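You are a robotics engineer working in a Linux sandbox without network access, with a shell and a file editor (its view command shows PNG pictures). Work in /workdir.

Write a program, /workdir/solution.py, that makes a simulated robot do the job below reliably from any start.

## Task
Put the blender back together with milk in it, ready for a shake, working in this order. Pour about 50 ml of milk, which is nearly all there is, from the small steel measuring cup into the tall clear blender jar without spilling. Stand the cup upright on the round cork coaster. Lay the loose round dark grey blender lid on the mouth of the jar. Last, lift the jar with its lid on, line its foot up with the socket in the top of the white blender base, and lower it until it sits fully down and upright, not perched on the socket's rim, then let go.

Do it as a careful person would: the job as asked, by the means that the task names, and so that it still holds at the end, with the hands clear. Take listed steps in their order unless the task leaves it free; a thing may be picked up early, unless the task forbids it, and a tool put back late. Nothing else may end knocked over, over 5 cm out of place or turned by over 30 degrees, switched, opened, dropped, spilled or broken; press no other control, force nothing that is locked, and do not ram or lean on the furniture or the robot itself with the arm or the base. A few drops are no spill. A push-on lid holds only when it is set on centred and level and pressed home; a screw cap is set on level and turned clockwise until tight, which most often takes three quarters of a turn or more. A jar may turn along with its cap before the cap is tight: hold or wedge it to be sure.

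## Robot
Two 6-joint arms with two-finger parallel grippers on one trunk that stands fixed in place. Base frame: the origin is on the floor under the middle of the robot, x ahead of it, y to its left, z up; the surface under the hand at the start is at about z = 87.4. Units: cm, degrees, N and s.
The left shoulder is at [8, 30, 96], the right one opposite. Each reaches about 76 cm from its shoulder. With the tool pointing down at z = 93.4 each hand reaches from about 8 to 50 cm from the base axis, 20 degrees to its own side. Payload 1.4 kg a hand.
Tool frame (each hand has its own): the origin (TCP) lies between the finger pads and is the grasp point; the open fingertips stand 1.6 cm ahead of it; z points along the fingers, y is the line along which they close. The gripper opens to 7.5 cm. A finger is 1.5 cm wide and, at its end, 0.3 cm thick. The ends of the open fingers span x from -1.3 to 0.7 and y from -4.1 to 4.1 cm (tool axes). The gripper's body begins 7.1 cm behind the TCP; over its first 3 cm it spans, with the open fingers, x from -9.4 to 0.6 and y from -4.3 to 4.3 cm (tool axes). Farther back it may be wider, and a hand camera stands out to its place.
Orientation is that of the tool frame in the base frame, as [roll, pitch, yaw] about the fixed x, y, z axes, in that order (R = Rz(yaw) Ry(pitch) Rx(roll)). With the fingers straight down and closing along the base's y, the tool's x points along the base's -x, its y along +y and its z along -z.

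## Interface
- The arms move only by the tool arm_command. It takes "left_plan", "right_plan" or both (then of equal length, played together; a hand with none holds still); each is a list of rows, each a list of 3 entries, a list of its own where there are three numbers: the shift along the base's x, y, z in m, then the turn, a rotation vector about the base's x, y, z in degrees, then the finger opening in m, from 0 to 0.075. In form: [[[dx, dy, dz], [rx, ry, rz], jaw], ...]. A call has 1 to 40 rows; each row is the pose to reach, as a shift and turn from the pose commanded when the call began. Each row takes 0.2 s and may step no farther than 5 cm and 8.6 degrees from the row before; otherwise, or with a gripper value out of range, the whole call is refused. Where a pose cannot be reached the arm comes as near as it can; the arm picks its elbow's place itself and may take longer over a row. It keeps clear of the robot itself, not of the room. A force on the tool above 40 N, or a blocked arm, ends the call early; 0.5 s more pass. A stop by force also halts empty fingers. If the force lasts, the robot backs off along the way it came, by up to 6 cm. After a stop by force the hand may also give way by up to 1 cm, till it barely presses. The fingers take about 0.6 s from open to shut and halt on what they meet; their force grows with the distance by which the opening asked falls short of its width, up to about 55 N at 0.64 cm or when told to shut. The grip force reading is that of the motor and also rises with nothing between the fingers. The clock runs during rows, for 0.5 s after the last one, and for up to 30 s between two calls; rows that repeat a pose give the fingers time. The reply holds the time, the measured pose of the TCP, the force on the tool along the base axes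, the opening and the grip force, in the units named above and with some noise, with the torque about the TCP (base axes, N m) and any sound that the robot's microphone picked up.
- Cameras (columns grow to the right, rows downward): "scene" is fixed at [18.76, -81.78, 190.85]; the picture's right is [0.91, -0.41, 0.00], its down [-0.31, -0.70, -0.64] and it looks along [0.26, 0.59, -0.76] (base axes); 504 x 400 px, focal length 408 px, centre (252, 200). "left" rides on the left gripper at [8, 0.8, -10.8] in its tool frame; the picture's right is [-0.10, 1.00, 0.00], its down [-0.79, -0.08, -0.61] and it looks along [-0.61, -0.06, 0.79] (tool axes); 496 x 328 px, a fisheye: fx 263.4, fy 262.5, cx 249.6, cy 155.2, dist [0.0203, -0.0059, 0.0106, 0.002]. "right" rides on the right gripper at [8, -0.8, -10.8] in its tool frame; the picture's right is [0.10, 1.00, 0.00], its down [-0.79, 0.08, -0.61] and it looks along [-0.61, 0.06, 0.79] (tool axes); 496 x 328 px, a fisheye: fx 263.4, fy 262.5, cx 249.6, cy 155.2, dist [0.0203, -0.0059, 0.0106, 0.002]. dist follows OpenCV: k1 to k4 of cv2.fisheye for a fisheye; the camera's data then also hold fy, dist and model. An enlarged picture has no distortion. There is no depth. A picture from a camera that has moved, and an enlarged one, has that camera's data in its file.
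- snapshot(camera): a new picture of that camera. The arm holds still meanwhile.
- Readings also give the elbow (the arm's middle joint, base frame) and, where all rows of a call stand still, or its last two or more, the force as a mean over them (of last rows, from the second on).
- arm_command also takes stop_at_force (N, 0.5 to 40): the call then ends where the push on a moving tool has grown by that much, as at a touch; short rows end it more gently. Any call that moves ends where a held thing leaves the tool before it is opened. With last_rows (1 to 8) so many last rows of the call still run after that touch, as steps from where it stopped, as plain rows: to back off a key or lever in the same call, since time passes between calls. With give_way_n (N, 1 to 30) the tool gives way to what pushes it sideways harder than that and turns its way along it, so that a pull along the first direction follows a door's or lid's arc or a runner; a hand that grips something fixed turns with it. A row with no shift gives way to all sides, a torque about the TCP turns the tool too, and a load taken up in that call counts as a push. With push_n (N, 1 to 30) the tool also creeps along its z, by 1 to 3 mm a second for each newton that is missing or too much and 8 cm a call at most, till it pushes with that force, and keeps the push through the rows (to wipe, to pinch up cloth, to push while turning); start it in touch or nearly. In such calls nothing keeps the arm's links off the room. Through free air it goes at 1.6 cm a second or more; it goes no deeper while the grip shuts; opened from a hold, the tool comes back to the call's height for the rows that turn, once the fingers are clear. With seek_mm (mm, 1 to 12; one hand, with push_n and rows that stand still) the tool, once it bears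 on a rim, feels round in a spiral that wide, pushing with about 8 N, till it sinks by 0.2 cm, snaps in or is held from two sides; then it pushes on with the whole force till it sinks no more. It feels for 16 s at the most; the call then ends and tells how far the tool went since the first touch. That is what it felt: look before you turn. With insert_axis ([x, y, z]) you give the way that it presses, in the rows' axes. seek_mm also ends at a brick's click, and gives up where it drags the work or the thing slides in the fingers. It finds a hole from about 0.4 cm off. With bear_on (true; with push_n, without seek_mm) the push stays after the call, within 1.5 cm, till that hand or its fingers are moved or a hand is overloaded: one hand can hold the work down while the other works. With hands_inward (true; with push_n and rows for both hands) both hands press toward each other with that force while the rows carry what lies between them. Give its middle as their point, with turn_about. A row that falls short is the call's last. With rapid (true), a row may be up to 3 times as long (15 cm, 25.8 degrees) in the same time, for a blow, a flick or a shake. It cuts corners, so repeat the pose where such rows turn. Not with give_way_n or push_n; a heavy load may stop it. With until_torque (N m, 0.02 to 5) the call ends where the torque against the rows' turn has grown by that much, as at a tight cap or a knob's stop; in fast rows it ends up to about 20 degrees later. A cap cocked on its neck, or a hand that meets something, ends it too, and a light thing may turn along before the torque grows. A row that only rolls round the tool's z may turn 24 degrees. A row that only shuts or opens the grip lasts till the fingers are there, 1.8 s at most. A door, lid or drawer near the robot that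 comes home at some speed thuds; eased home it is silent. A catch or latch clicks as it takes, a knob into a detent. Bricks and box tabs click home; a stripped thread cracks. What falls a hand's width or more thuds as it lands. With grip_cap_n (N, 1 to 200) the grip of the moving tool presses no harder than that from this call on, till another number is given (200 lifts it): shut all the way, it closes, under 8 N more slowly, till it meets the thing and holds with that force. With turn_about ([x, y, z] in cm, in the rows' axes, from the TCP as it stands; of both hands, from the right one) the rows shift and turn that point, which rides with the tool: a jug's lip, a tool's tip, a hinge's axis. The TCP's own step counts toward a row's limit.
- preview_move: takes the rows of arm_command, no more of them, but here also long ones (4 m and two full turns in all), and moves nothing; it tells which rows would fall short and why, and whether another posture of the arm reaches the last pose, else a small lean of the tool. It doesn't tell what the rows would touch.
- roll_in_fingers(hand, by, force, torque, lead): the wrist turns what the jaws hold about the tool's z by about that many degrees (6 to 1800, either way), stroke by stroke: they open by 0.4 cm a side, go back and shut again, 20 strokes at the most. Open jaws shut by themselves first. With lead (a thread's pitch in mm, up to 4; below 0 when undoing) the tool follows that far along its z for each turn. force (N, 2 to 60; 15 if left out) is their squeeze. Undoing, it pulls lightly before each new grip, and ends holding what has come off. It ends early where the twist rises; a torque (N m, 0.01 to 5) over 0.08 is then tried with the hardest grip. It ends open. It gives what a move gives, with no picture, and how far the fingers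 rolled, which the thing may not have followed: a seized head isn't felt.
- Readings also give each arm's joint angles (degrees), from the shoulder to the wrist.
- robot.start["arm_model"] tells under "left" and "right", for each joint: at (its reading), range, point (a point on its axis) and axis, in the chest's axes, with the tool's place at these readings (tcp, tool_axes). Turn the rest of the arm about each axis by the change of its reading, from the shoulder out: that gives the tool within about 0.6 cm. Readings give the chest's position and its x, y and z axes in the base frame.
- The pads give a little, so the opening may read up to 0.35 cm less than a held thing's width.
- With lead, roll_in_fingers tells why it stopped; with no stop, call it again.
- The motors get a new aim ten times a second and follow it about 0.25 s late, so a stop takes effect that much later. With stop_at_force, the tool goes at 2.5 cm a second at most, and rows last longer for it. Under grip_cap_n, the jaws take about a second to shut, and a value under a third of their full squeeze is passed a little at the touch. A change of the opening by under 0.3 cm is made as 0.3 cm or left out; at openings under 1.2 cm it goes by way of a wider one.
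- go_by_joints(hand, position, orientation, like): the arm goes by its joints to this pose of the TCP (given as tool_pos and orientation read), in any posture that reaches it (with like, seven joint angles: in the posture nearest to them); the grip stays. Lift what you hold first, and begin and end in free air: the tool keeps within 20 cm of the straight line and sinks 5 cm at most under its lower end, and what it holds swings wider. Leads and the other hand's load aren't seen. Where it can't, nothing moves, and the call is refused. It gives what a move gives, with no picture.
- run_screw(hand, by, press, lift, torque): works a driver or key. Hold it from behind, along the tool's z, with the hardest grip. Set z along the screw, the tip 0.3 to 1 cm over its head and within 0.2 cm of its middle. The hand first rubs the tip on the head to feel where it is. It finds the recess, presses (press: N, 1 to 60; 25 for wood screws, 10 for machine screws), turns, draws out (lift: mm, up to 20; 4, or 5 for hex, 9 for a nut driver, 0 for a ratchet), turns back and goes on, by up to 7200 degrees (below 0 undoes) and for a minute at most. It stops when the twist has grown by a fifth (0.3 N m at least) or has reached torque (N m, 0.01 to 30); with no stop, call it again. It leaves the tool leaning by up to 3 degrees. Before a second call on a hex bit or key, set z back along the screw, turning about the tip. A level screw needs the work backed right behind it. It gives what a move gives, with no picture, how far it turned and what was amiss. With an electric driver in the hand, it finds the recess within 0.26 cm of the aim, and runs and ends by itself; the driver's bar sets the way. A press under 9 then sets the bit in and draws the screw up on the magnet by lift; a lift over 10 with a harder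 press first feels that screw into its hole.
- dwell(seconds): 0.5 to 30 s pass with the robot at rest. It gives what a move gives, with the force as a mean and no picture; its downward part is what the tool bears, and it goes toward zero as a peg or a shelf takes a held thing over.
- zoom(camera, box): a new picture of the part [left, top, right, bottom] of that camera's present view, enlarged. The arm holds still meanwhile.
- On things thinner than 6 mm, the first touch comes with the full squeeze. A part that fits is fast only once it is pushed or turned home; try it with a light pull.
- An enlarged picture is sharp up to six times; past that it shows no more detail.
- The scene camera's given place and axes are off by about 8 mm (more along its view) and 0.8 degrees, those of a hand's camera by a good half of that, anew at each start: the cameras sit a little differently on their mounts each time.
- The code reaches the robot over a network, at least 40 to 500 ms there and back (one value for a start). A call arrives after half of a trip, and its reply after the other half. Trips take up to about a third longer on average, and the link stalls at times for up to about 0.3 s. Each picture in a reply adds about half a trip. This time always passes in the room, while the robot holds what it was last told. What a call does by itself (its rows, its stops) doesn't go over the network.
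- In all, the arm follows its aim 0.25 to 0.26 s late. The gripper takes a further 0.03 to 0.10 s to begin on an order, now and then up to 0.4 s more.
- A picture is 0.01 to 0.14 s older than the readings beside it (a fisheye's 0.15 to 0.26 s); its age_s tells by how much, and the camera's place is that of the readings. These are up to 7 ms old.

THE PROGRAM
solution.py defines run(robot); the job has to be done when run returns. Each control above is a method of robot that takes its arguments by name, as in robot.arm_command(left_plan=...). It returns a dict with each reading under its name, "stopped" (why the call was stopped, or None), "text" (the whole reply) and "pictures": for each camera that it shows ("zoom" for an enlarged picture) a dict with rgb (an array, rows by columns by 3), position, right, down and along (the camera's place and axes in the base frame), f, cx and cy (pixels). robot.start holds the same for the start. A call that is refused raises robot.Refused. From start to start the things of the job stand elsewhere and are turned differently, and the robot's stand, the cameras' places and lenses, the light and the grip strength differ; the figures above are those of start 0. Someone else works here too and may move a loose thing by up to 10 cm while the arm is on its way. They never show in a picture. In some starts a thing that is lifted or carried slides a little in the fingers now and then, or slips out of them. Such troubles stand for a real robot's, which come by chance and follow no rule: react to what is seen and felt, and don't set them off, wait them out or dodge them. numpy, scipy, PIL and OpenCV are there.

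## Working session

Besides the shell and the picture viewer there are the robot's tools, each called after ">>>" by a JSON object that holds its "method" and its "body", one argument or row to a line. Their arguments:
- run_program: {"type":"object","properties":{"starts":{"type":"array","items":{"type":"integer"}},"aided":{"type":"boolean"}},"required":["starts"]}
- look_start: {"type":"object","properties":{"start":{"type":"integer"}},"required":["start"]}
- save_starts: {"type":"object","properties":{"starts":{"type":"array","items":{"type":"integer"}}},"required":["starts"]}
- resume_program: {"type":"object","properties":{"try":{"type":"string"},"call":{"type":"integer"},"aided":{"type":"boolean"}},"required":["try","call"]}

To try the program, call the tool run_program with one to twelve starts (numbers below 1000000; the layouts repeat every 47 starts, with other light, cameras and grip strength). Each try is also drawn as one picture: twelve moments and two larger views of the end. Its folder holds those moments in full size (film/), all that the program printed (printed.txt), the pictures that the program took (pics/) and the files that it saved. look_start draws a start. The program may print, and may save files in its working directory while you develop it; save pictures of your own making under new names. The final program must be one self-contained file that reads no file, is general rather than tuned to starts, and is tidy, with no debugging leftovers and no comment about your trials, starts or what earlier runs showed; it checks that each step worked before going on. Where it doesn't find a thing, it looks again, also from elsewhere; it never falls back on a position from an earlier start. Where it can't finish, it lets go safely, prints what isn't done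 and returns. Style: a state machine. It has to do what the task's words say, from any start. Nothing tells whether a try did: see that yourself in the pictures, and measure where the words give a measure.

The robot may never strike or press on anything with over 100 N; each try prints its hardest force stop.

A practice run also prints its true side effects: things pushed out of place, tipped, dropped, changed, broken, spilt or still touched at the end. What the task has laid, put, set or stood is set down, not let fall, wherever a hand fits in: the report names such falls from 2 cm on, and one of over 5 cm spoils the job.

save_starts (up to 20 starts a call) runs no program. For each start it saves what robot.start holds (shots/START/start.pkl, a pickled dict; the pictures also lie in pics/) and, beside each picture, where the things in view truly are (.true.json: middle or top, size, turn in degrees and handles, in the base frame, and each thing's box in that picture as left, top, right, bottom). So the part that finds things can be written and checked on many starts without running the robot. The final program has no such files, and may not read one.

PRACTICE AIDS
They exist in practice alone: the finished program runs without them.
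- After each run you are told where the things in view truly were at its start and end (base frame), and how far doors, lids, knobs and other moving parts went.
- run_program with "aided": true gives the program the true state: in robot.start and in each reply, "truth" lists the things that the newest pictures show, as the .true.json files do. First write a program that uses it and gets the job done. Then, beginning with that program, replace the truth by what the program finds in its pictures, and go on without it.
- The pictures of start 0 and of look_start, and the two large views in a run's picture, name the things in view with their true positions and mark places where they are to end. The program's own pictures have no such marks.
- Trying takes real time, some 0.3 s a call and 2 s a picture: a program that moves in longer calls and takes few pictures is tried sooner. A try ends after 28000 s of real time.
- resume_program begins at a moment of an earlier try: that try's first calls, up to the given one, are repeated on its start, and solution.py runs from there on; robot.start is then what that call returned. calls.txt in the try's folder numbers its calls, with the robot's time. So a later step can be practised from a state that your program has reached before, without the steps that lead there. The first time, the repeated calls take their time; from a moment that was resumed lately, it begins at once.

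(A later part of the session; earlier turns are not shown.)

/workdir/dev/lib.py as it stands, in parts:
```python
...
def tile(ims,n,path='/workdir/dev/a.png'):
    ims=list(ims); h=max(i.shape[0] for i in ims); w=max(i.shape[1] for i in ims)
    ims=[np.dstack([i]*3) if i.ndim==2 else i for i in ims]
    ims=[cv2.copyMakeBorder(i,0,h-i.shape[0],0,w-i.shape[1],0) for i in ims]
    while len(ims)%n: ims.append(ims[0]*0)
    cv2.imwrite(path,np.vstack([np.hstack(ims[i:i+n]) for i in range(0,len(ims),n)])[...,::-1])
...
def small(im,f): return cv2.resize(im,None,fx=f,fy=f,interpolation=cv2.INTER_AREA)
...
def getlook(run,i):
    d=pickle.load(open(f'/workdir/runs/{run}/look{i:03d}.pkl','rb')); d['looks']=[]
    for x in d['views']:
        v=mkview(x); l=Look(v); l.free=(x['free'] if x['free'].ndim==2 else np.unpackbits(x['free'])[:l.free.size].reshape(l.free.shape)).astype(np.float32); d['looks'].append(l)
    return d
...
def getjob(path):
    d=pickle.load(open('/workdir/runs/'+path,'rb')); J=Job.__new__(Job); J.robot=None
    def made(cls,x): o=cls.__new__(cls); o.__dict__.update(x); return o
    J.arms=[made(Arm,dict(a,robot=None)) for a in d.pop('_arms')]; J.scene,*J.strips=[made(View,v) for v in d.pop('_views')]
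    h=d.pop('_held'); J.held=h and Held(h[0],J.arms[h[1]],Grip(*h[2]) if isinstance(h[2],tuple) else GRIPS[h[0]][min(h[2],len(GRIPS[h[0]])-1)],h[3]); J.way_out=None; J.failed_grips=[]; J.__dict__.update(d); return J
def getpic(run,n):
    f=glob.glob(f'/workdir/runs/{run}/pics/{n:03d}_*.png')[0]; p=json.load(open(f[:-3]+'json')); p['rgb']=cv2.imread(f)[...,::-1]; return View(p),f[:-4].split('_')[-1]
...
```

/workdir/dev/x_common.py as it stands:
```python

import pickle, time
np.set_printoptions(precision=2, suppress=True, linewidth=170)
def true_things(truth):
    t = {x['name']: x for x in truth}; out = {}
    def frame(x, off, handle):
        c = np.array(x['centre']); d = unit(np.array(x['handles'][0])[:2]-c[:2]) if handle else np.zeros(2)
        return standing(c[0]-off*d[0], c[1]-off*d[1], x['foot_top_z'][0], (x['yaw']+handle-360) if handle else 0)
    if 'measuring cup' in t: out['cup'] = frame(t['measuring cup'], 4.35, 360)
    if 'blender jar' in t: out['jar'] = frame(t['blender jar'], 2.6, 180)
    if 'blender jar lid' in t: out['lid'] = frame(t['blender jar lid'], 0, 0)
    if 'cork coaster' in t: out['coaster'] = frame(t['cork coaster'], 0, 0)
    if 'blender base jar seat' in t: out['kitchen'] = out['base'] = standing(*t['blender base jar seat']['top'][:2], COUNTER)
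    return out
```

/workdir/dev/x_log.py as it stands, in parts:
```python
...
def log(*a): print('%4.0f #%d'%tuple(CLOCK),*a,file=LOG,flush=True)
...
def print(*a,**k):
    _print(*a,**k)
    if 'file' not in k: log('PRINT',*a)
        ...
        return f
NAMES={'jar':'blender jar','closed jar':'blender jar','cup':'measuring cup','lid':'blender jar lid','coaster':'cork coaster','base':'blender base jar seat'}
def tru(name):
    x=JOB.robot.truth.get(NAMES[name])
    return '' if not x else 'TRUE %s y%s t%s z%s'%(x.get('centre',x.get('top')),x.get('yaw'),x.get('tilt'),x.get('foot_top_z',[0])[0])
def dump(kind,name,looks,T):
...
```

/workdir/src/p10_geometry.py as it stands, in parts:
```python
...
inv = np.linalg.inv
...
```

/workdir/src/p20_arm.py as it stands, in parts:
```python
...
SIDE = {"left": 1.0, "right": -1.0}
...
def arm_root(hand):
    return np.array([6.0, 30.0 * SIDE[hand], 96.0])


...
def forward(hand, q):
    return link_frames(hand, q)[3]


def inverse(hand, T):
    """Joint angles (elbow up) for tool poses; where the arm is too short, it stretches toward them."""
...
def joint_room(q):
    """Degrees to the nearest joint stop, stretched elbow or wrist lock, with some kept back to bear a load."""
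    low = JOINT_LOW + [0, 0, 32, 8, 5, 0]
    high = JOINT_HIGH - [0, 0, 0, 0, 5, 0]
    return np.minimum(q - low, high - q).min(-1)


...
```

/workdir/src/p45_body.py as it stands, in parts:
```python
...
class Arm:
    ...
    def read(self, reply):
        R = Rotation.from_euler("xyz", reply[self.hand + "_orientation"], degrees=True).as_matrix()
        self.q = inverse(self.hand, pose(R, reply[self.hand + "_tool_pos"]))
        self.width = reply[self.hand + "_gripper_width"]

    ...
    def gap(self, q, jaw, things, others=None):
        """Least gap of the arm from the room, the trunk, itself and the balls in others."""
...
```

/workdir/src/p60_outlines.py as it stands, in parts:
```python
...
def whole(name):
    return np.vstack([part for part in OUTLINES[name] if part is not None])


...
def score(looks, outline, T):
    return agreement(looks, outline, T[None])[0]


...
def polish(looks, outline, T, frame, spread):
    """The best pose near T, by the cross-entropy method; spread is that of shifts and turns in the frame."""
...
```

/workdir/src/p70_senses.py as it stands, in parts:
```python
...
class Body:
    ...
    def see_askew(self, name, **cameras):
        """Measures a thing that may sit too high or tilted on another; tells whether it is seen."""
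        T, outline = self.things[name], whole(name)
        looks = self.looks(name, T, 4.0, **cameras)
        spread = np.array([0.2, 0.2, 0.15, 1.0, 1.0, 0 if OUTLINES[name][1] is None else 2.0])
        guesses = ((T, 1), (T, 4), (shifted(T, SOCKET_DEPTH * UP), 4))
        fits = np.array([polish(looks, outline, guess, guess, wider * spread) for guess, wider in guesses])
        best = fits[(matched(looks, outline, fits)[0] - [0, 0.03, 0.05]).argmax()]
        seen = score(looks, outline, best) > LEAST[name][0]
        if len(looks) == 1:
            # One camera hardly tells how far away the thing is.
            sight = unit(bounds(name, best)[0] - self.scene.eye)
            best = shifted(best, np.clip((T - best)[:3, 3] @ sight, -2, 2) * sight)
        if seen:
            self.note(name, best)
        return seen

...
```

```bash
cd /workdir; grep -v "missing?" runs/061_start509/log.txt | grep -m1 -B8 -A10 "STOPPED" | cut -c1-200; for s in 511 513; do echo $s; grep "cal " runs/061_start$s/log.txt; grep -v "missing?" runs/061_start$s/log.txt | grep -m1 -B8 "stands off" | cut -c1-190; done
```

```text
   0 #0 == survey real 0 cpu 1 pics 0
  13 #11 fit base (75.79,-25.40,91.40 h0.0 t0.0) d [-0.01  0.  ] sure 1.78 [0.64] TRUE [76.5, -26.5, 104.9] y-80.0 tNone z0 L0
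  13 #11 == calibrate real 27 cpu 3 pics 5
  13 #15 fit jar (45.96,-8.77,91.40 h-5.5 t0.0) d [-0.   0.1] sure 1.69 [0.46] [0.37] TRUE [49.3, -10.2, 102.4] y175.0 t0 z91.4 L1
  13 #19 fit cup (46.36,-23.55,91.40 h-78.7 t0.0) d [-0.03 -0.02] sure 2.05 [0.74] [0.88] TRUE [47.9, -28.8, 94.0] y-79.0 t0 z91.4 L2
  13 #23 fit lid (49.33,-48.92,91.40 h0.0 t0.0) d [ 0.03 -0.07] sure 1.86 [0.73] TRUE [50.0, -50.0, 93.5] y-180.0 t0 z91.4 L3
  13 #27 fit coaster (43.40,9.40,91.40 h0.0 t0.0) d [0.06 0.05] sure 1.88 [0.94] TRUE [44.2, 8.1, 91.6] y16.0 t0 z91.4 L4
  96 #47 STOPPED go_by_joints stopped (left hand): the force on the tool passed its limit at 40 N (the readings are from after the stop); the commanded pose is now the measured one
  96 #47 PRINT calibrate: stopped (left hand): the force on the tool passed its limit at 40 N (the readings are from after the stop); the commanded pose is now the measured one
  96 #47 == recover real 243 cpu 48 pics 28
  96 #48 == calibrate real 245 cpu 48 pics 29
  96 #49 refine jar True (45.93,-8.81,91.40 h-5.8 t0.0) d [-0.03 -0.04  0.  ] [0.45] TRUE [49.3, -10.2, 102.4] y175.0 t0 z91.4 L5
  96 #50 refine cup True (46.39,-23.54,91.40 h-79.1 t0.0) d [0.03 0.01 0.  ] [0.72] TRUE [47.9, -28.8, 94.0] y-79.0 t0 z91.4 L6
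  96 #51 refine lid True (49.35,-48.95,91.40 h0.0 t0.0) d [ 0.02 -0.03  0.  ] [0.73] TRUE [50.0, -50.0, 93.5] y-180.0 t0 z91.4 L7
  96 #52 refine coaster True (43.41,9.41,91.40 h0.0 t0.0) d [0.01 0.01 0.  ] [0.94] TRUE [44.2, 8.1, 91.6] y16.0 t0 z91.4 L8
 189 #99 refine base True (77.62,-26.62,91.40 h0.0 t0.0) d [-0.11  0.13  0.  ] [0.63] TRUE [76.5, -26.5, 104.9] y-80.0 tNone z0 L9
 189 #100 refine jar True (47.90,-10.11,91.40 h-5.0 t0.0) d [-0.01  0.01  0.  ] [0.46] TRUE [49.3, -10.2, 102.4] y175.0 t0 z91.4 L10
 189 #101 refine cup True (48.31,-24.73,91.40 h-79.1 t0.0) d [-0.03  0.03  0.  ] [0.72] TRUE [47.9, -28.8, 94.0] y-79.0 t0 z91.4 L11
511
 169 #82 cal left 8 [-0.2  0.3 -0.4 -1.1  0.5 -1.2 -0.3 -0.2 -0.1  0.3 -0.3 -0.9  0.4  0.2  0.1]
 169 #82 cal right 8 [ 0.2 -0.4  0.1 -0.4  0.8 -0.3  0.4  0.4 -0.3  0.3  0.1 -0.1 -0.  -0.2 -0. ]
 361 #195 held cup (40.46,15.56,102.88 h-138.5 t4.5) d [ 0.14  0.23 -0.52] [-0.5 -0.   0.7] [0.63 0.16] w 1.73 F 52.3 TRUE [36.9, 12.7, 106.0] y-139.0 t5 z102.7 L34
 368 #199 held cup (38.74,22.94,92.83 h-135.0 t4.3) d [ 0.23 -0.04 -0.21] [ 0.4 -1.1 -0.8] [0.66 0.11] w 1.73 F 51.8 TRUE [35.2, 19.7, 96.0] y-135.0 t5 z92.6 L35
 368 #201 held cup (38.42,21.80,93.81 h-135.1 t4.5) d [-0.32 -1.15  0.98] [-0.3 -0.2 -0.1] [0.66 0.2 ] w 1.73 F 51.8 TRUE [35.2, 19.7, 96.0] y-135.0 t5 z92.6 L36
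 378 #206 held cup (38.48,23.31,94.17 h-134.0 t1.2) d [-0.21  0.07 -0.08] [-0.7  0.9  0.8] [0.64 0.23] w 1.73 F 52.5 TRUE [35.3, 21.1, 96.2] y-134.0 t1 z93.4 L37
 393 #215 lowered [0.17 0.54 0.55]
 398 #220 refine cup False (38.90,23.77,91.90 h-135.1 t0.0) d [0. 0. 0.] [0.17 0.16] TRUE [35.9, 21.4, 94.5] y-136.0 t0 z91.9 L38
 398 #221 refine cup True (39.44,24.33,91.90 h-135.2 t0.0) d [0.54 0.55 0.  ] [0.57] TRUE [35.9, 21.4, 94.5] y-136.0 t0 z91.9 L39
 398 #222 refine coaster True (38.84,22.98,91.40 h0.0 t0.0) d [ 0.11 -0.25  0.  ] [0.89] TRUE [38.4, 23.4, 91.6] y-119.0 t0 z91.4 L40
 398 #222 PRINT stand_cup: the cup stands off the middle of the coaster
513
 152 #96 cal left 7 [-0.9  0.1 -0.6  0.2 -2.   4.2 -0.4  0.2 -0.5 -0.3 -0.3 -0.1  0.   0.1 -0. ]
 152 #96 cal right 8 [ 0.9 -0.4  0.   3.6  2.1  0.3  1.8 -0.1 -0.5 -0.5 -0.   0.8  0.1 -0.   0. ]
 248 #171 plan cup 0.2 right hdl66 None
 248 #174 held cup (43.13,19.21,93.62 h-148.5 t4.4) d [ 0.03  0.08 -0.12] [0.4 0.1 0.1] [0.68 0.21] w 1.74 F 49.8 TRUE [39.8, 17.4, 96.2] y-150.0 t5 z92.9 L28
 251 #178 held cup (43.31,18.90,93.67 h-149.6 t1.4) d [-0.12 -0.08  0.05] [-0.7  0.1  0.2] [0.7 0.3] w 1.74 F 50.2 TRUE [40.0, 17.1, 96.1] y-151.0 t2 z93.1 L29
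 251 #180 held cup (43.35,18.94,93.62 h-148.6 t1.7) d [ 0.04  0.04 -0.05] [-0.3  0.2  0.9] [0.7  0.27] w 1.74 F 50.2 TRUE [40.0, 17.1, 96.1] y-151.0 t2 z93.2 L30
 258 #185 held cup (43.54,18.94,94.50 h-150.6 t1.0) d [-0.12 -0.07  0.17] [ 0.7 -0.5 -0.4] [0.64 0.32] w 1.74 F 49.9 TRUE [40.1, 17.3, 96.6] y-152.0 t1 z93.9 L31
 267 #192 lowered [0.09 0.4  0.3 ]
 272 #197 refine cup True (44.06,19.73,91.90 h-151.0 t0.0) d [0.4  0.24 0.  ] [0.6 0.1] TRUE [40.3, 17.8, 94.5] y-152.0 t0 z91.9 L32
 272 #198 refine coaster True (43.37,18.49,91.40 h0.0 t0.0) d [-0.21 -0.6   0.  ] [0.8] TRUE [43.7, 19.2, 91.6] y-3.0 t0 z91.4 L33
 272 #198 PRINT stand_cup: the cup stands off the middle of the coaster
```

```bash
cd /workdir; for b in 039 043 051 054 056 060 061; do echo $b $(grep -l "stands off" runs/${b}_start*/log.txt | wc -l) $(grep -l "too high" runs/${b}_start*/log.txt | wc -l) $(grep -l "passed its limit" runs/${b}_start*/log.txt | wc -l); done; cd dev; cat > z1.py <<'E'
from lib import *
import re
rows=[]
for f in sorted(glob.glob('/workdir/runs/05[46]_start*/log.txt')+glob.glob('/workdir/runs/06[01]_start*/log.txt')):
    run=f.split('/')[-2]; L=open(f).read().split('\n'); last=None; hand=None; done=0
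    for l in L:
        m=re.search(r'plan cup \S+ (\w+) (\w+)',l)
        if m: hand,g=m[1],m[2]
        m=re.search(r'held cup .* L(\d+)',l)
        if m: last=int(m[1])
        if last and ('lowered' in l or 'too high' in l) and done<3:
            d=getlook(run,last); last=None; done+=1
            tool=d['tool'][list(SIDE).index(hand)]; T=d['T']; tr=d['truth']['measuring cup']; o=whole('cup')
            H=polish(d['looks'][1:],o,T,tool,[.5,.3,.5,1,2,1])
            ax=np.array(tr['centre'][:2])-4.3*np.array([np.cos(np.radians(tr['yaw'])),np.sin(np.radians(tr['yaw']))])
            off=d['things']['lid'][:2,3]-np.array(d['truth']['blender jar lid']['centre'][:2])
            P=np.r_[ax+off,tr['foot_top_z'][0]+3.5*np.sin(np.radians(tr['tilt']))]
            root=arm_root(hand); reach=np.linalg.norm((tool[:3,3]-root)[:2])
            print(run[9:],hand[0],g,'at',T[:2,3].round(),'reach %.0f'%reach,'joint',(T[:3,3]-P).round(1),'hand',(H[:3,3]-P).round(1),'%.2f'%score(d['looks'][1:],o,H),flush=True)
E
export OMP_NUM_THREADS=1; timeout 500 python z1.py > z1.txt; sort -k2,2 -k7,7 z1.txt | awk '{$1=$1};1' | cut -c1-110
```

```text
039 0 0 0
043 0 0 0
051 0 0 0
054 0 0 0
056 0 0 0
060 1 0 0
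061 3 1 1
479 l hdl52 at [36. 19.] reach 27 joint [-0.4 0.1 -0. ] hand [-0.2 -0.1 -0.1] 0.36
486 l hdl67 at [44. 24.] reach 31 joint [-0.7 -0. 0.1] hand [-0.5 -0.2 0.1] 0.33
489 l hdl58 at [45. 18.] reach 36 joint [-0.7 -0.3 0. ] hand [-0.3 -0.2 0. ] 0.35
489 l hdl58 at [45. 19.] reach 36 joint [-0.7 -0.3 -0.1] hand [-0.4 -0.3 -0.2] 0.36
496 l hdl58 at [41. 25.] reach 30 joint [-0.7 -0.2 -0. ] hand [-0.5 -0.1 -0.1] 0.34
496 l hdl58 at [41. 26.] reach 30 joint [-0.8 -0. -0.1] hand [-0.7 -0.1 -0.2] 0.31
497 l hdl58 at [42. 29.] reach 29 joint [-0.2 0.2 -0.1] hand [ 0. 0.1 -0.1] 0.28
502 l hdl30 at [44. 24.] reach 32 joint [-0.5 -0.1 -0.1] hand [-0.2 -0.4 -0.4] 0.35
503 l hdl60 at [53. 24.] reach 41 joint [-0.8 -0. 0.2] hand [-0.6 -0. 0.1] 0.31
505 l hdl58 at [49. 16.] reach 40 joint [-0.1 -0.1 -0.1] hand [ 0. -0.3 -0.1] 0.36
508 l hdl52 at [45. 29.] reach 33 joint [-0.3 -0.1 0.1] hand [-0.3 -0.1 0.1] 0.31
511 l hdl30 at [39. 23.] reach 27 joint [-0. -0.3 -0.1] hand [ 0.4 -0.8 -0.5] 0.39
513 l hdl30 at [43. 19.] reach 32 joint [-0.7 0.3 -0.2] hand [-0.5 0. -0.3] 0.40
485 r rim43 at [ 47. -17.] reach 40 joint [-0.2 -0.1 0.1] hand [-0.2 -0.3 -0.1] 0.60
474 r rim45 at [ 45. -18.] reach 37 joint [-0.2 -0.1 0.1] hand [-0.3 -0.1 0.1] 0.63
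485 r rim45 at [ 48. -18.] reach 41 joint [-0.1 -0.2 0.1] hand [-0.1 -0.3 0.1] 0.63
508 r hdl15 at [ 48. -18.] reach 37 joint [ 0. 0. -0.3] hand [-0. 0. -0.2] 0.27
489 r rim25 at [ 44. -22.] reach 41 joint [-0.2 -0.2 -0. ] hand [-0.3 -0.3 0.1] 0.64
496 r rim25 at [ 44. -22.] reach 35 joint [-0.1 0.2 -0.4] hand [-0.1 -0.1 -0.4] 0.60
479 r rim45 at [ 39. -23.] reach 30 joint [0. 0.2 0. ] hand [0. 0.3 0. ] 0.66
483 r rim45 at [ 51. -23.] reach 46 joint [ 0.2 -0.1 0.1] hand [ 0.2 -0.1 0.1] 0.61
488 r rim45 at [ 48. -23.] reach 41 joint [-0.2 -0.4 0.1] hand [-0.2 -0.4 0.2] 0.62
495 r rim24 at [ 44. -23.] reach 35 joint [-0.2 0.2 -0.2] hand [-0.4 0.3 -0.1] 0.64
496 r rim25 at [ 44. -23.] reach 35 joint [-0.2 0.1 -0.1] hand [-0.2 -0. -0.1] 0.57
497 r rim25 at [ 49. -23.] reach 44 joint [-0. -0. -0.] hand [-0.1 -0. -0. ] 0.59
503 r rim25 at [ 45. -23.] reach 36 joint [-0.1 -0.4 -0.1] hand [-0.1 -0.3 -0.2] 0.55
503 r rim25 at [ 45. -23.] reach 37 joint [-0.3 0.1 0.1] hand [-0.2 0.3 0. ] 0.61
505 r rim25 at [ 49. -23.] reach 44 joint [-0. -0.3 0.1] hand [ 0. -0.3 0.1] 0.65
509 r rim45 at [ 49. -24.] reach 42 joint [-0.1 -0.2 0.2] hand [-0.1 -0.2 0.2] 0.61
473 r rim23 at [ 44. -27.] reach 35 joint [-0.3 -0.3 -0.3] hand [-0.4 -0.4 -0.3] 0.57
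478 r rim45 at [ 45. -27.] reach 36 joint [-0.1 -0.7 -0.6] hand [-0.2 -0.6 -0.6] 0.43
506 r rim45 at [ 52. -27.] reach 47 joint [-0.1 -0.1 0.1] hand [ 0.1 -0.2 0. ] 0.63
510 r rim45 at [ 44. -27.] reach 38 joint [-0.2 0. 0.1] hand [-0.1 0. 0.2] 0.55
475 r rim25 at [ 45. -28.] reach 35 joint [-0.1 -0.2 0. ] hand [-0.1 -0.3 -0. ] 0.57
492 r hdl15 at [ 48. -28.] reach 35 joint [ 0. -0.3 -0.2] hand [ 0.2 -0.3 -0.2] 0.31
498 r rim45 at [ 44. -28.] reach 35 joint [-0.2 -0.2 -0.1] hand [-0.3 -0.2 -0.2] 0.65
500 r rim25 at [ 45. -28.] reach 36 joint [-0.1 -0.5 -0. ] hand [-0.2 -0.5 0.1] 0.60
502 r rim25 at [ 44. -28.] reach 35 joint [-0. -0.2 -0. ] hand [-0.1 0. 0.3] 0.53
507 r rim45 at [ 45. -28.] reach 36 joint [-0.1 -0.5 0.5] hand [ 0.1 -0.6 0.4] 0.59
511 r rim45 at [ 43. -28.] reach 34 joint [-0.1 -0.2 -0. ] hand [-0.1 -0.2 -0.1] 0.61
480 r rim45 at [ 45. -37.] reach 36 joint [ 0.1 0. -0.2] hand [ 0.2 -0. -0.2] 0.55
480 r hdl30 at [ 44. -38.] reach 33 joint [-0.2 -0.1 0.2] hand [-0.2 -0.1 0.3] 0.36
470 r hdl52 at [46. 16.] reach 54 joint [-0.8 -0.3 0.1] hand [-0. 0. 0.1] 0.31
471 r hdl52 at [44. 11.] reach 50 joint [-0. -0.4 0.5] hand [0.2 0.1 0.5] 0.28
472 r hdl58 at [51. 18.] reach 59 joint [-0.8 -0. 0.5] hand [-0.4 0.1 0.3] 0.31
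473 r hdl52 at [54. 20.] reach 62 joint [-0.8 -0.3 0.5] hand [-0.3 0. 0.4] 0.32
474 r hdl58 at [50. 25.] reach 62 joint [-0.3 -0. 0.9] hand [-0.3 -0. 1. ] 0.31
475 r hdl60 at [53. 7.] reach 54 joint [-0.8 -0.3 0.5] hand [-0.6 0.2 0.5] 0.24
476 r hdl58 at [49. 20.] reach 60 joint [-1. -0.6 0.8] hand [-1.1 0. 0.8] 0.37
477 r hdl52 at [45. 15.] reach 53 joint [-0.6 -0.3 0.3] hand [-0.7 -0.3 0.3] 0.30
478 r hdl58 at [50. 25.] reach 63 joint [-1. -0.3 0.5] hand [-0.6 -0. 0.6] 0.33
480 r hdl59 at [49. 13.] reach 54 joint [-0.8 0. 0.3] hand [-0.6 0.2 0.3] 0.27
481 r hdl52 at [49. 19.] reach 58 joint [-0.2 -0.2 0.5] hand [0.2 0. 0.5] 0.30
483 r hdl62 at [42. 24.] reach 59 joint [-0.1 -0.8 0.5] hand [0.2 0.2 0.7] 0.38
484 r hdl52 at [41. 17.] reach 52 joint [-0.7 -0.1 0.3] hand [0. 0.2 0.4] 0.35
485 r hdl65 at [53. 17.] reach 60 joint [-0.7 -0.5 0.6] hand [-0.1 0. 0.7] 0.32
485 r hdl66 at [53. 17.] reach 61 joint [-0.8 -0.3 0.7] hand [-0.4 -0.2 1. ] 0.38
487 r hdl64 at [54. 21.] reach 64 joint [-0.8 -0.3 0.6] hand [-0.6 -0.3 0.7] 0.35
488 r hdl52 at [48. 12.] reach 53 joint [-0.8 0.1 0.2] hand [-0.9 0. 0.1] 0.30
490 r hdl52 at [45. 5.] reach 47 joint [-0.3 -0. -0. ] hand [0. 0.2 0.2] 0.27
491 r hdl52 at [53. 20.] reach 61 joint [-0.3 0. 0.6] hand [-0.1 -0.2 0.6] 0.31
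492 r hdl52 at [50. 15.] reach 55 joint [ 0.1 -0.3 0.2] hand [ 0.2 -0.3 0.5] 0.29
494 r hdl52 at [45. 16.] reach 53 joint [-1.3 -0.3 0.4] hand [-0.6 0.1 0.4] 0.31
495 r hdl58 at [53. 21.] reach 63 joint [-1.2 -0.8 0.7] hand [-0.9 0.2 0.7] 0.37
498 r hdl58 at [53. 11.] reach 56 joint [-0.4 -0.1 0.2] hand [-0.1 -0. 0.4] 0.30
499 r hdl52 at [52. 12.] reach 54 joint [-0.6 0. 0.7] hand [-0.4 0.1 0.7] 0.32
500 r hdl52 at [47. 16.] reach 54 joint [-0.4 -0.1 0.5] hand [ 0.1 -0.3 0.4] 0.33
501 r hdl60 at [54. 14.] reach 58 joint [-1. 0.1 0.4] hand [-0.6 0.1 0.5] 0.27
502 r hdl52 at [43. 24.] reach 59 joint [-1. -1.3 1.1] hand [-0.7 -1.1 1.2] 0.28
504 r hdl52 at [51. 14.] reach 56 joint [-0.4 0. 0.3] hand [-0.4 0. 0.3] 0.33
506 r hdl52 at [44. 8.] reach 48 joint [-0.8 -0.5 0.4] hand [-0.6 0.1 0.5] 0.28
507 r hdl52 at [47. 19.] reach 58 joint [-1.2 -1.4 1.3] hand [-0.3 -0.8 1.3] 0.22
507 r hdl52 at [47. 20.] reach 60 joint [-1.3 -1.5 1.4] hand [-0.4 -0.9 1.6] 0.23
509 r hdl52 at [45. 8.] reach 48 joint [-0. -0.2 0.3] hand [-0.2 0.1 0.4] 0.32
510 r hdl52 at [45. 20.] reach 57 joint [-1. -0.8 0.4] hand [-1.1 -0.9 0.5] 0.25
511 r hdl52 at [38. 23.] reach 56 joint [-0.4 -1.2 0.7] hand [-0.1 -0.9 1. ] 0.26
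512 r hdl52 at [43. 16.] reach 52 joint [-0.6 -0.6 0.5] hand [-0.6 0.2 0.5] 0.31
513 r hdl66 at [44. 19.] reach 55 joint [-0.9 -0.3 0.5] hand [-0.7 -0.2 0.6] 0.38
```

```bash
cd /workdir; sed -n '28,56p' runs/061_start509/calls.txt | tr '\n' ';'; echo; ls runs/061_start509/pics/*.png | xargs -n1 basename | head -48 | tr '\n' ' '; ls runs/061_start509/film | head -20; cat src/p20_arm.py | sed -n '1,91p'
```

```text
28 68.4 s zoom;29 72.6 s arm_command;30 72.9 s snapshot;31 74.1 s zoom;32 76.4 s arm_command;33 76.7 s snapshot;34 78.0 s zoom;35 80.7 s arm_command;36 81.0 s snapshot;37 82.3 s zoom;38 83.8 s go_by_joints;39 84.9 s go_by_joints;40 86.0 s go_by_joints;41 87.2 s go_by_joints;42 88.4 s go_by_joints;43 89.5 s go_by_joints;44 90.5 s go_by_joints;45 91.6 s go_by_joints;46 94.3 s go_by_joints;47 95.5 s go_by_joints;48 95.9 s zoom;49 96.5 s zoom;50 97.3 s zoom;51 97.9 s zoom;52 98.5 s zoom;53 99.2 s zoom;54 100.6 s go_by_joints;55 108.4 s arm_command;56 108.8 s snapshot;
000_left.png 000_right.png 000_scene.png 009_zoom.png 010_zoom.png 011_zoom.png 012_zoom.png 013_zoom.png 014_zoom.png 016_zoom.png 017_zoom.png 018_zoom.png 020_zoom.png 021_zoom.png 022_zoom.png 023_zoom.png 025_zoom.png 026_zoom.png 027_zoom.png 028_zoom.png 030_zoom.png 031_zoom.png 032_zoom.png 033_zoom.png 034_zoom.png 037_left.png 038_zoom.png 040_left.png 041_zoom.png 044_left.png 045_zoom.png 059_zoom.png 060_zoom.png 061_zoom.png 062_zoom.png 063_zoom.png 064_zoom.png 069_left.png 070_zoom.png 072_left.png 073_zoom.png 076_left.png 077_zoom.png 079_left.png 080_zoom.png 084_left.png 085_zoom.png 088_zoom.png 00_0s.png
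01_41s.png
02_84s.png
03_108s.png
04_143s.png
05_183s.png
06_243s.png
07_303s.png
08_382s.png
09_475s.png
10_620s.png
11_746s.png
# ---------------------------------------------------------------- the arms

SIDE = {"left": 1.0, "right": -1.0}
UPPER_ARM, FOREARM, FOREARM_BEND, WRIST = 26.40, 25.22, 13.77, 7.41
TOOL = np.array([4.41, 0.0, 16.62])
JOINT_LOW = np.array([-148.0, -88, 2, -88, 2, -118])
JOINT_HIGH = np.array([173.0, 118, 175, 88, 178, 118])
PARKED = np.array([-60.0, -35, 125, 68, 90, 0])
WIDE, FULL_GRIP, LIGHT_GRIP = 7.5, 200, 15


def arm_root(hand):
    return np.array([6.0, 30.0 * SIDE[hand], 96.0])


def link_frames(hand, q):
    """Frames of upper arm, forearm, wrist and tool for joint angles (..., 6)."""
    s, q = SIDE[hand], np.asarray(q, float)
    swing = spin(2, -s * q[..., 0])
    upper = pose(swing @ spin(1, q[..., 1]), arm_root(hand) + 2 * swing[..., 0])
    fore = upper @ pose(spin(1, q[..., 2]), UPPER_ARM * UP)
    wrist = fore @ pose(spin(1, q[..., 3]), spin(1, -FOREARM_BEND) @ (FOREARM * UP))
    flange = pose(spin(0, s * (90 - q[..., 4])) @ spin(2, -s * q[..., 5]), WRIST * UP)
    return upper, fore, wrist, wrist @ flange @ pose(p=TOOL)


def forward(hand, q):
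    return link_frames(hand, q)[3]


def inverse(hand, T):
    """Joint angles (elbow up) for tool poses; where the arm is too short, it stretches toward them."""
    s, R = SIDE[hand], T[..., :3, :3]
    w = T[..., :3, 3] - R @ TOOL - arm_root(hand)
    swing = bearing(w)
    M = spin(2, -swing) @ R
    pitch = (np.arctan2(M[..., 0, 2], M[..., 2, 2]) + 0.5) % (2 * np.pi) - 0.5
    N = spin(1, -np.degrees(pitch)) @ M
    yaw = np.degrees(np.arctan2(-N[..., 1, 2], N[..., 2, 2]))
    roll = np.degrees(np.arctan2(-N[..., 0, 1], N[..., 0, 0]))
    out = np.hypot(w[..., 0], w[..., 1]) - 2 - WRIST * np.sin(pitch)
    high = w[..., 2] - WRIST * np.cos(pitch)
    c = (out ** 2 + high ** 2 - UPPER_ARM ** 2 - FOREARM ** 2) / (2 * UPPER_ARM * FOREARM)
    bend = np.arccos(np.clip(c, -1, 0.985))
    inner = np.arctan2(FOREARM * np.sin(bend), UPPER_ARM + FOREARM * np.cos(bend))
    shoulder = np.degrees(np.arctan2(out, high) - inner)
    elbow = np.degrees(bend) + FOREARM_BEND
    return np.stack([-s * swing, shoulder, elbow, np.degrees(pitch) - shoulder - elbow,
                     90 - s * yaw, -s * roll], -1)


def joint_room(q):
    """Degrees to the nearest joint stop, stretched elbow or wrist lock, with some kept back to bear a load."""
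    low = JOINT_LOW + [0, 0, 32, 8, 5, 0]
    high = JOINT_HIGH - [0, 0, 0, 0, 5, 0]
    return np.minimum(q - low, high - q).min(-1)


# Balls (x, y, z, radius) that cover each link in its own frame.
UPPER_BALLS = np.array([[0, 0, z, 4.0] for z in (9, 14, 19)] + [[0, 0, 26.4, 5.5]])
FORE_BALLS = np.array([[-6, 0, z, 4.2] for z in (2, 7, 12, 16, 20)])
WRIST_BALLS = np.array([[0, 0, 0, 4.4], [-5.2, 0, 7, 4.2], [-7.6, 0, 7, 4.5], [-5, 0, 3, 3.4]])
PALM_BALLS = np.array(
    [[-4.4, 0, z, 3.4] for z in (-18, -15.5, -13, -10.5)]
    + [[x, y, -7.6, 1.6] for x in (-8.4, -4.4, -0.4) for y in (-3.2, 0, 3.2)]
    + [[-8.6, 0, -9.3, 2.0]] + [[x, 0, -12.3, 1.1] for x in (0.5, 2.5, 4.5, 6.5)])
FINGER_BALLS = np.array(
    [[0.3, 0.15, 1.2, 0.4], [-0.8, 0.15, 1.1, 0.4], [0.3, 0.2, 0.1, 0.45], [-1.2, 0.2, 0.0, 0.45],
     [0.2, 0.3, -1.0, 0.55], [-1.7, 0.3, -1.1, 0.55], [0.0, 0.4, -2.2, 0.7], [-2.4, 0.4, -2.3, 0.7],
     [-0.2, 0.7, -3.6, 0.9], [-3.6, 0.6, -3.6, 0.9], [-0.3, 1.1, -5.1, 1.1], [0.0, 1.7, -6.3, 0.9],
     [-3.0, 1.0, -5.5, 1.3], [-5.5, 0.8, -5.0, 1.1], [-7.8, 0.8, -6.0, 1.1]])
FINGER_BALLS = np.vstack([FINGER_BALLS, FINGER_BALLS * [1, -1, 1, 1]])


def moved_balls(T, balls):
    centres = placed(T, balls[:, :3])
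    return np.concatenate([centres, np.broadcast_to(balls[:, 3:], centres.shape[:-1] + (1,))], -1)


def hand_balls(hand, jaw):
    fingers = FINGER_BALLS + np.sign(FINGER_BALLS[:, 1:2]) * [0, jaw / 2, 0, 0]
    return np.vstack([fingers, PALM_BALLS, [8.7, 0.8 * SIDE[hand], -11.9, 1.8]])


def arm_balls(hand, q, jaw):
    """All balls of an arm; those of the fingers come first."""
    upper, fore, wrist, tool = link_frames(hand, q)
    return np.concatenate([moved_balls(tool, hand_balls(hand, jaw)), moved_balls(wrist, WRIST_BALLS),
                           moved_balls(fore, FORE_BALLS), moved_balls(upper, UPPER_BALLS)], -2)

xargs: basename: terminated by signal 13
```

```bash
cd /workdir/dev; cat > s2.py <<'E'
from lib import *
run='061_start509'
J=getjob(f'{run}/state99.pkl') if os.path.exists(f'/workdir/runs/{run}/state99.pkl') else getjob(sorted(glob.glob(f'/workdir/runs/{run}/state1??.pkl'))[0][14:])
arm=J.arms[0]
for n in (37,40,44,69,72):
    h,hand=getpic(run,n); q=inverse(hand,h.T@inv(arm.mount)); print(n,hand,q.round(1),'room %.1f'%joint_room(q),forward(hand,q)[:3,3],'gap %.1f'%arm.gap(q,7.5,J.things))
ims=[getpic(run,n)[0].rgb for n in (41,44,45,59)]+[cv2.imread(f'/workdir/runs/{run}/film/{f}')[...,::-1] for f in ('02_84s.png','03_108s.png')]
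tile([small(i,600/i.shape[1]) for i in ims],3)
E
export OMP_NUM_THREADS=1; python s2.py; ls ../runs/061_start509 | grep -v "look\|state"; for b in 056 060 061; do for d in ../runs/${b}_start*; do n=$(head -75 $d/calls.txt | grep -c go_by); echo -n "${d:17}:$n "; done; done
```

```text
37 left [ 12.7  -5.2 102.2  48.5  64.5  39.1] room 39.5 [ 36.94  13.14 105.86] gap 11.7
40 left [10.1 28.6 63.2 75.4 76.9 28.5] room 12.6 [ 44.98  17.18 100.96] gap 7.1
44 left [ 41.6   1.5  81.5  65.9 101.7  90.5] room 22.1 [ 34.52   3.4  110.3 ] gap 6.5
69 left [  -1.   -34.9  108.2   66.    66.8 -105.2] room 12.8 [ 31.45  27.81 112.71] gap 15.7
72 left [  26.5  -18.8  131.8   11.6   86.6 -103. ] room 15.0 [ 42.3   15.6  103.97] gap 10.6
calls.txt
film
film.png
log.txt
pics
printed.txt
solution.py
478:16 483:14 484:11 485:2 486:2 487:2 488:11 489:2 490:14 491:2 492:11 493:11 485:2 486:2 494:13 495:8 496:2 497:2 498:2 499:2 500:2 501:14 502:2 503:14 496:2 503:14 504:16 505:2 506:14 507:2 508:13 509:13 510:16 511:2 512:15 513:14 
```

View /workdir/dev/a.png

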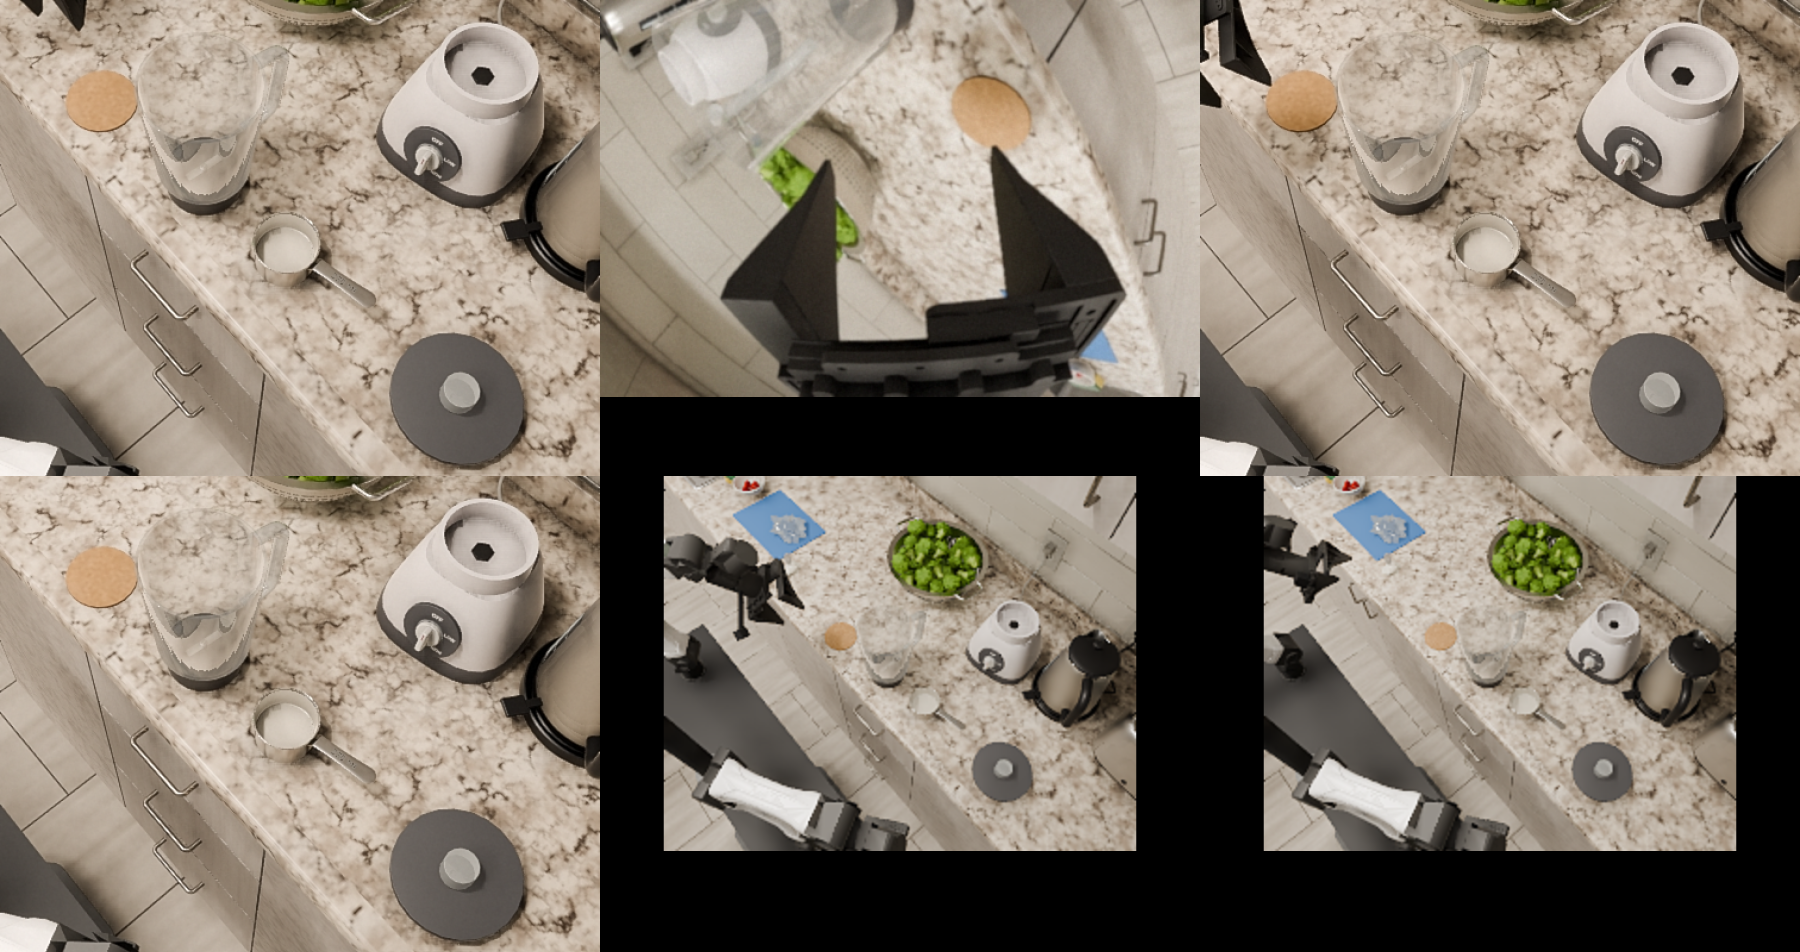

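```bash
cd /workdir; cat > solution.py <<'E'
def run(robot):
    print(robot.start['text'][:1200])
    r=robot.arm_command(left_plan=[[[0,0,0],[0,0,0],0.075]]*3)
    print(r['text'][:700])
E
```

```text
(no output)
```

>>> {"method": "resume_program", "body": {
  "try": "061_start509",
  "call": 35
}}

```text
start 509: the program ran to its end; ended at 82 s after 1 calls; force stops 0; side effects: none; picture: runs/062_start509/film.png
truly, at the start (base frame, cm): measuring cup middle [47.9, -28.8, 94.0], turned -79.0 degrees; blender jar middle [49.3, -10.2, 102.4], turned 175.0 degrees; cork coaster middle [44.2, 8.1, 91.6], turned 16.0 degrees; blender jar lid middle [50.0, -50.0, 93.5], turned -180.0 degrees; blender base jar seat top [76.5, -26.5, 104.9], turned -80.0 degrees; knotted salt sachet middle [47.5, 38.5, 95.5], turned 180.0 degrees; crumpled freezer bag middle [57.0, 54.0, 93.1], turned 180.0 degrees; blender base dial middle [66.7, -28.2, 98.4], turned to 0.0 degrees (shut 0.0, open 140.0); breakfast top drawer middle [57.8, -11.7, 70.4], slid to 0.0 (shut 0.0, open 40.0); small cutting board middle [56.0, 58.5, 91.6], turned -180.0 degrees; kettle switch middle [69.4, -41.0, 95.2], turned to 0.0 degrees (shut 0.0, open 14.0); pot cupboard right door middle [39.9, 27.1, 48.7], turned to 0.0 degrees (shut 0.0, open 100.0)
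truly, at the end (base frame, cm): measuring cup middle [47.9, -28.8, 94.0], turned -79.0 degrees; blender jar middle [49.3, -10.2, 102.4], turned 175.0 degrees; cork coaster middle [44.2, 8.1, 91.6], turned 16.0 degrees; blender jar lid middle [50.0, -50.0, 93.5], turned -180.0 degrees; blender base jar seat top [76.5, -26.5, 104.9], turned -80.0 degrees; broccoli floret middle [68.2, 8.7, 105.2], turned -104.0 degrees; broccoli floret middle [68.3, 5.1, 101.3], turned -31.0 degrees; broccoli floret middle [71.2, 1.6, 103.2], turned -129.0 degrees; aluminium dutch pot lid middle [-7.3, -76.5, 104.8], turned -155.0 degrees; aluminium dutch pot middle [-7.3, -76.5, 97.7], turned -155.0 degrees; broccoli floret middle [70.0, 0.7, 98.8], turned 165.0 degrees; broccoli floret middle [71.1, -2.9, 102.2], turned 12.0 degrees; broccoli floret middle [72.5, 6.4, 103.8], turned 90.0 degrees; broccoli floret middle [70.7, 7.2, 97.1], turned 115.0 degrees; broccoli floret middle [74.1, -5.6, 103.7], turned 105.0 degrees; broccoli floret middle [75.2, 1.5, 103.5], turned -165.0 degrees
truly, parts that move: blender base dial turns from 0 (shut) to 140 (open) degrees: 0 at the start, 0 to 0 on the way, 0 at the end; breakfast top drawer slides from 0 (shut) to 400 (open) mm: 0 at the start, 0 to 0 on the way, 0 at the end; kettle switch turns from 0 (shut) to 14 (open) degrees: 0 at the start, 0 to 0 on the way, 0 at the end; pot cupboard right door turns from 0 (shut) to 100 (open) degrees: 0 at the start, 0 to 0 on the way, 0 at the end
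time_s: 80.7
left_tool_pos: [34.4, 3.52, 110.31]
left_orientation: [-148.4, 9.8, -125.1]
left_contact_force: [2.1, -1.1, 2.0]
left_ft_torque: [0.0, 0.06, -0.1]
left_gripper_width: 7.51
left_grip_force: 0.2
left_joint angles: [41.7, 1.2, 0.0, 81.8, 66.0, 101.8, 90.5]
left_elbow: [7.91, 28.31, 122.4]
right_tool_pos: [14.02, -44.08, 99.81]
right_orientation: [-179.7, 22.7, 119.6]
right_contact_force: [0.9, -0.8, 0.7]
right_ft_torque: [0.01, 0.0, -0.06]
right_gripper_width: 7.51
right_grip_force: 0.0
right_joint angles: [-59.9, -35.8, 0.0, 125.1, 67.9, 90.6, 0.5]
right_elbow: [-0.71, -18.4, 117.4]
left joints allow a turn about the tool's z of: [220.0, -20.0]
chest position: [0.0, 0.01, 96.01]
chest axes: [[1.0, 0.0, 0.0], [0.0, 1.0, 0.0], [0.0, 0.0, 1.0]]
time_s: 82.2
left_tool_pos: [34.4, 3.52, 110.31]
left_orientation: [-148.4, 9.8, -125.1]
left_contact_force: [2.8, -0.8, 1.6]
left_mean force: [2.81, -1.04, 1.93]
left_ft_torque: [0.0, 0.01, -0.04]
left_gripper_width: 7.51
left_grip_force: 0.0
left_joint angles: [41.7, 1.2, 0.0, 81.8, 66.0, 101.8, 90.5]
left_elbow: [7.91, 28.31, 122.4]
right_tool_pos: [14.02, -44.08, 99.81]
right_orientation: [-179.7, 22.7, 119.6]
right_contact_force: [1.3, -0.2, 0.5]
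right_mean force: [0.99, 0.14, 0.5]
right_ft_torque: [0.01, 0.06, -0.04]
right_gripper_width: 7.51
right_grip_force: 0.1
right_joint angles: [-59.9, -35.8, 0.0, 125.1, 67.9, 90.6, 0.5]
right_elbow: [-0.71, -18.4, 117.4]
left joints allow a turn
```

>>> {"method": "resume_program", "body": {
  "try": "061_start509",
  "call": 47
}}

```text
start 509: the program ran to its end; ended at 97 s after 1 calls; force stops 0; side effects: none; picture: runs/063_start509/film.png
truly, at the start (base frame, cm): measuring cup middle [47.9, -28.8, 94.0], turned -79.0 degrees; blender jar middle [49.3, -10.2, 102.4], turned 175.0 degrees; cork coaster middle [44.2, 8.1, 91.6], turned 16.0 degrees; blender jar lid middle [50.0, -50.0, 93.5], turned -180.0 degrees; blender base jar seat top [76.5, -26.5, 104.9], turned -80.0 degrees; knotted salt sachet middle [47.5, 38.5, 95.5], turned 180.0 degrees; crumpled freezer bag middle [57.0, 54.0, 93.1], turned 180.0 degrees; blender base dial middle [66.7, -28.2, 98.4], turned to 0.0 degrees (shut 0.0, open 140.0); breakfast top drawer middle [57.8, -11.7, 70.4], slid to 0.0 (shut 0.0, open 40.0); small cutting board middle [56.0, 58.5, 91.6], turned -180.0 degrees; kettle switch middle [69.4, -41.0, 95.2], turned to 0.0 degrees (shut 0.0, open 14.0); pot cupboard right door middle [39.9, 27.1, 48.7], turned to 0.0 degrees (shut 0.0, open 100.0)
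truly, at the end (base frame, cm): measuring cup middle [47.9, -28.8, 94.0], turned -79.0 degrees; blender jar middle [49.3, -10.2, 102.4], turned 175.0 degrees; cork coaster middle [44.2, 8.1, 91.6], turned 16.0 degrees; blender jar lid middle [50.0, -50.0, 93.5], turned -180.0 degrees; blender base jar seat top [76.5, -26.5, 104.9], turned -80.0 degrees; aluminium dutch pot lid middle [-7.3, -76.5, 104.8], turned -155.0 degrees; aluminium dutch pot middle [-7.3, -76.5, 97.7], turned -155.0 degrees
truly, parts that move: blender base dial turns from 0 (shut) to 140 (open) degrees: 0 at the start, 0 to 0 on the way, 0 at the end; breakfast top drawer slides from 0 (shut) to 400 (open) mm: 0 at the start, 0 to 0 on the way, 0 at the end; kettle switch turns from 0 (shut) to 14 (open) degrees: 0 at the start, 0 to 0 on the way, 0 at the end; pot cupboard right door turns from 0 (shut) to 100 (open) degrees: 0 at the start, 0 to 0 on the way, 0 at the end
time_s: 95.4
left_tool_pos: [-10.88, 29.98, 110.58]
left_orientation: [154.1, -18.0, -110.9]
left_contact_force: [23.6, 30.5, -0.5]
left_ft_torque: [0.02, -0.06, 0.03]
left_gripper_width: 7.51
left_grip_force: 0.2
left_joint angles: [-141.2, -39.4, 0.0, 109.6, 88.7, 113.5, -80.7]
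left_elbow: [17.51, 20.81, 116.4]
right_tool_pos: [14.02, -44.08, 99.81]
right_orientation: [-179.7, 22.7, 119.6]
right_contact_force: [0.8, -0.7, 0.6]
right_ft_torque: [0.01, 0.0, -0.06]
right_gripper_width: 7.51
right_grip_force: 0.0
right_joint angles: [-59.9, -35.8, 0.0, 125.2, 67.9, 90.5, 0.5]
right_elbow: [-0.71, -18.4, 117.4]
chest position: [0.0, 0.01, 96.01]
chest axes: [[1.0, 0.0, 0.0], [0.0, 1.0, 0.0], [0.0, 0.0, 1.0]]
time_s: 96.8
left_tool_pos: [-11.1, 30.14, 110.65]
left_orientation: [153.4, -17.8, -110.6]
left_contact_force: [24.5, 30.0, 0.1]
left_mean force: [24.31, 30.4, -0.43]
left_ft_torque: [0.0, -0.08, 0.08]
left_gripper_width: 7.51
left_grip_force: 0.0
left_joint angles: [-141.2, -39.4, 0.0, 109.6, 87.9, 113.5, -80.7]
left_elbow: [17.51, 20.81, 116.4]
right_tool_pos: [14.02, -44.08, 99.81]
right_orientation: [-179.7, 22.7, 119.6]
right_contact_force: [0.8, 0.7, 0.4]
right_mean force: [0.56, 0.13, 0.48]
right_ft_torque: [0.0, 0.03, -0.03]
right_gripper_width: 7.51
right_grip_force: 0.0
right_joint angles: [-59.9, -35.8, 0.0, 125.2, 67.9, 90.5, 0.5]
right_elbow: [-0.71, -18.4, 117.4]
left joints a
```

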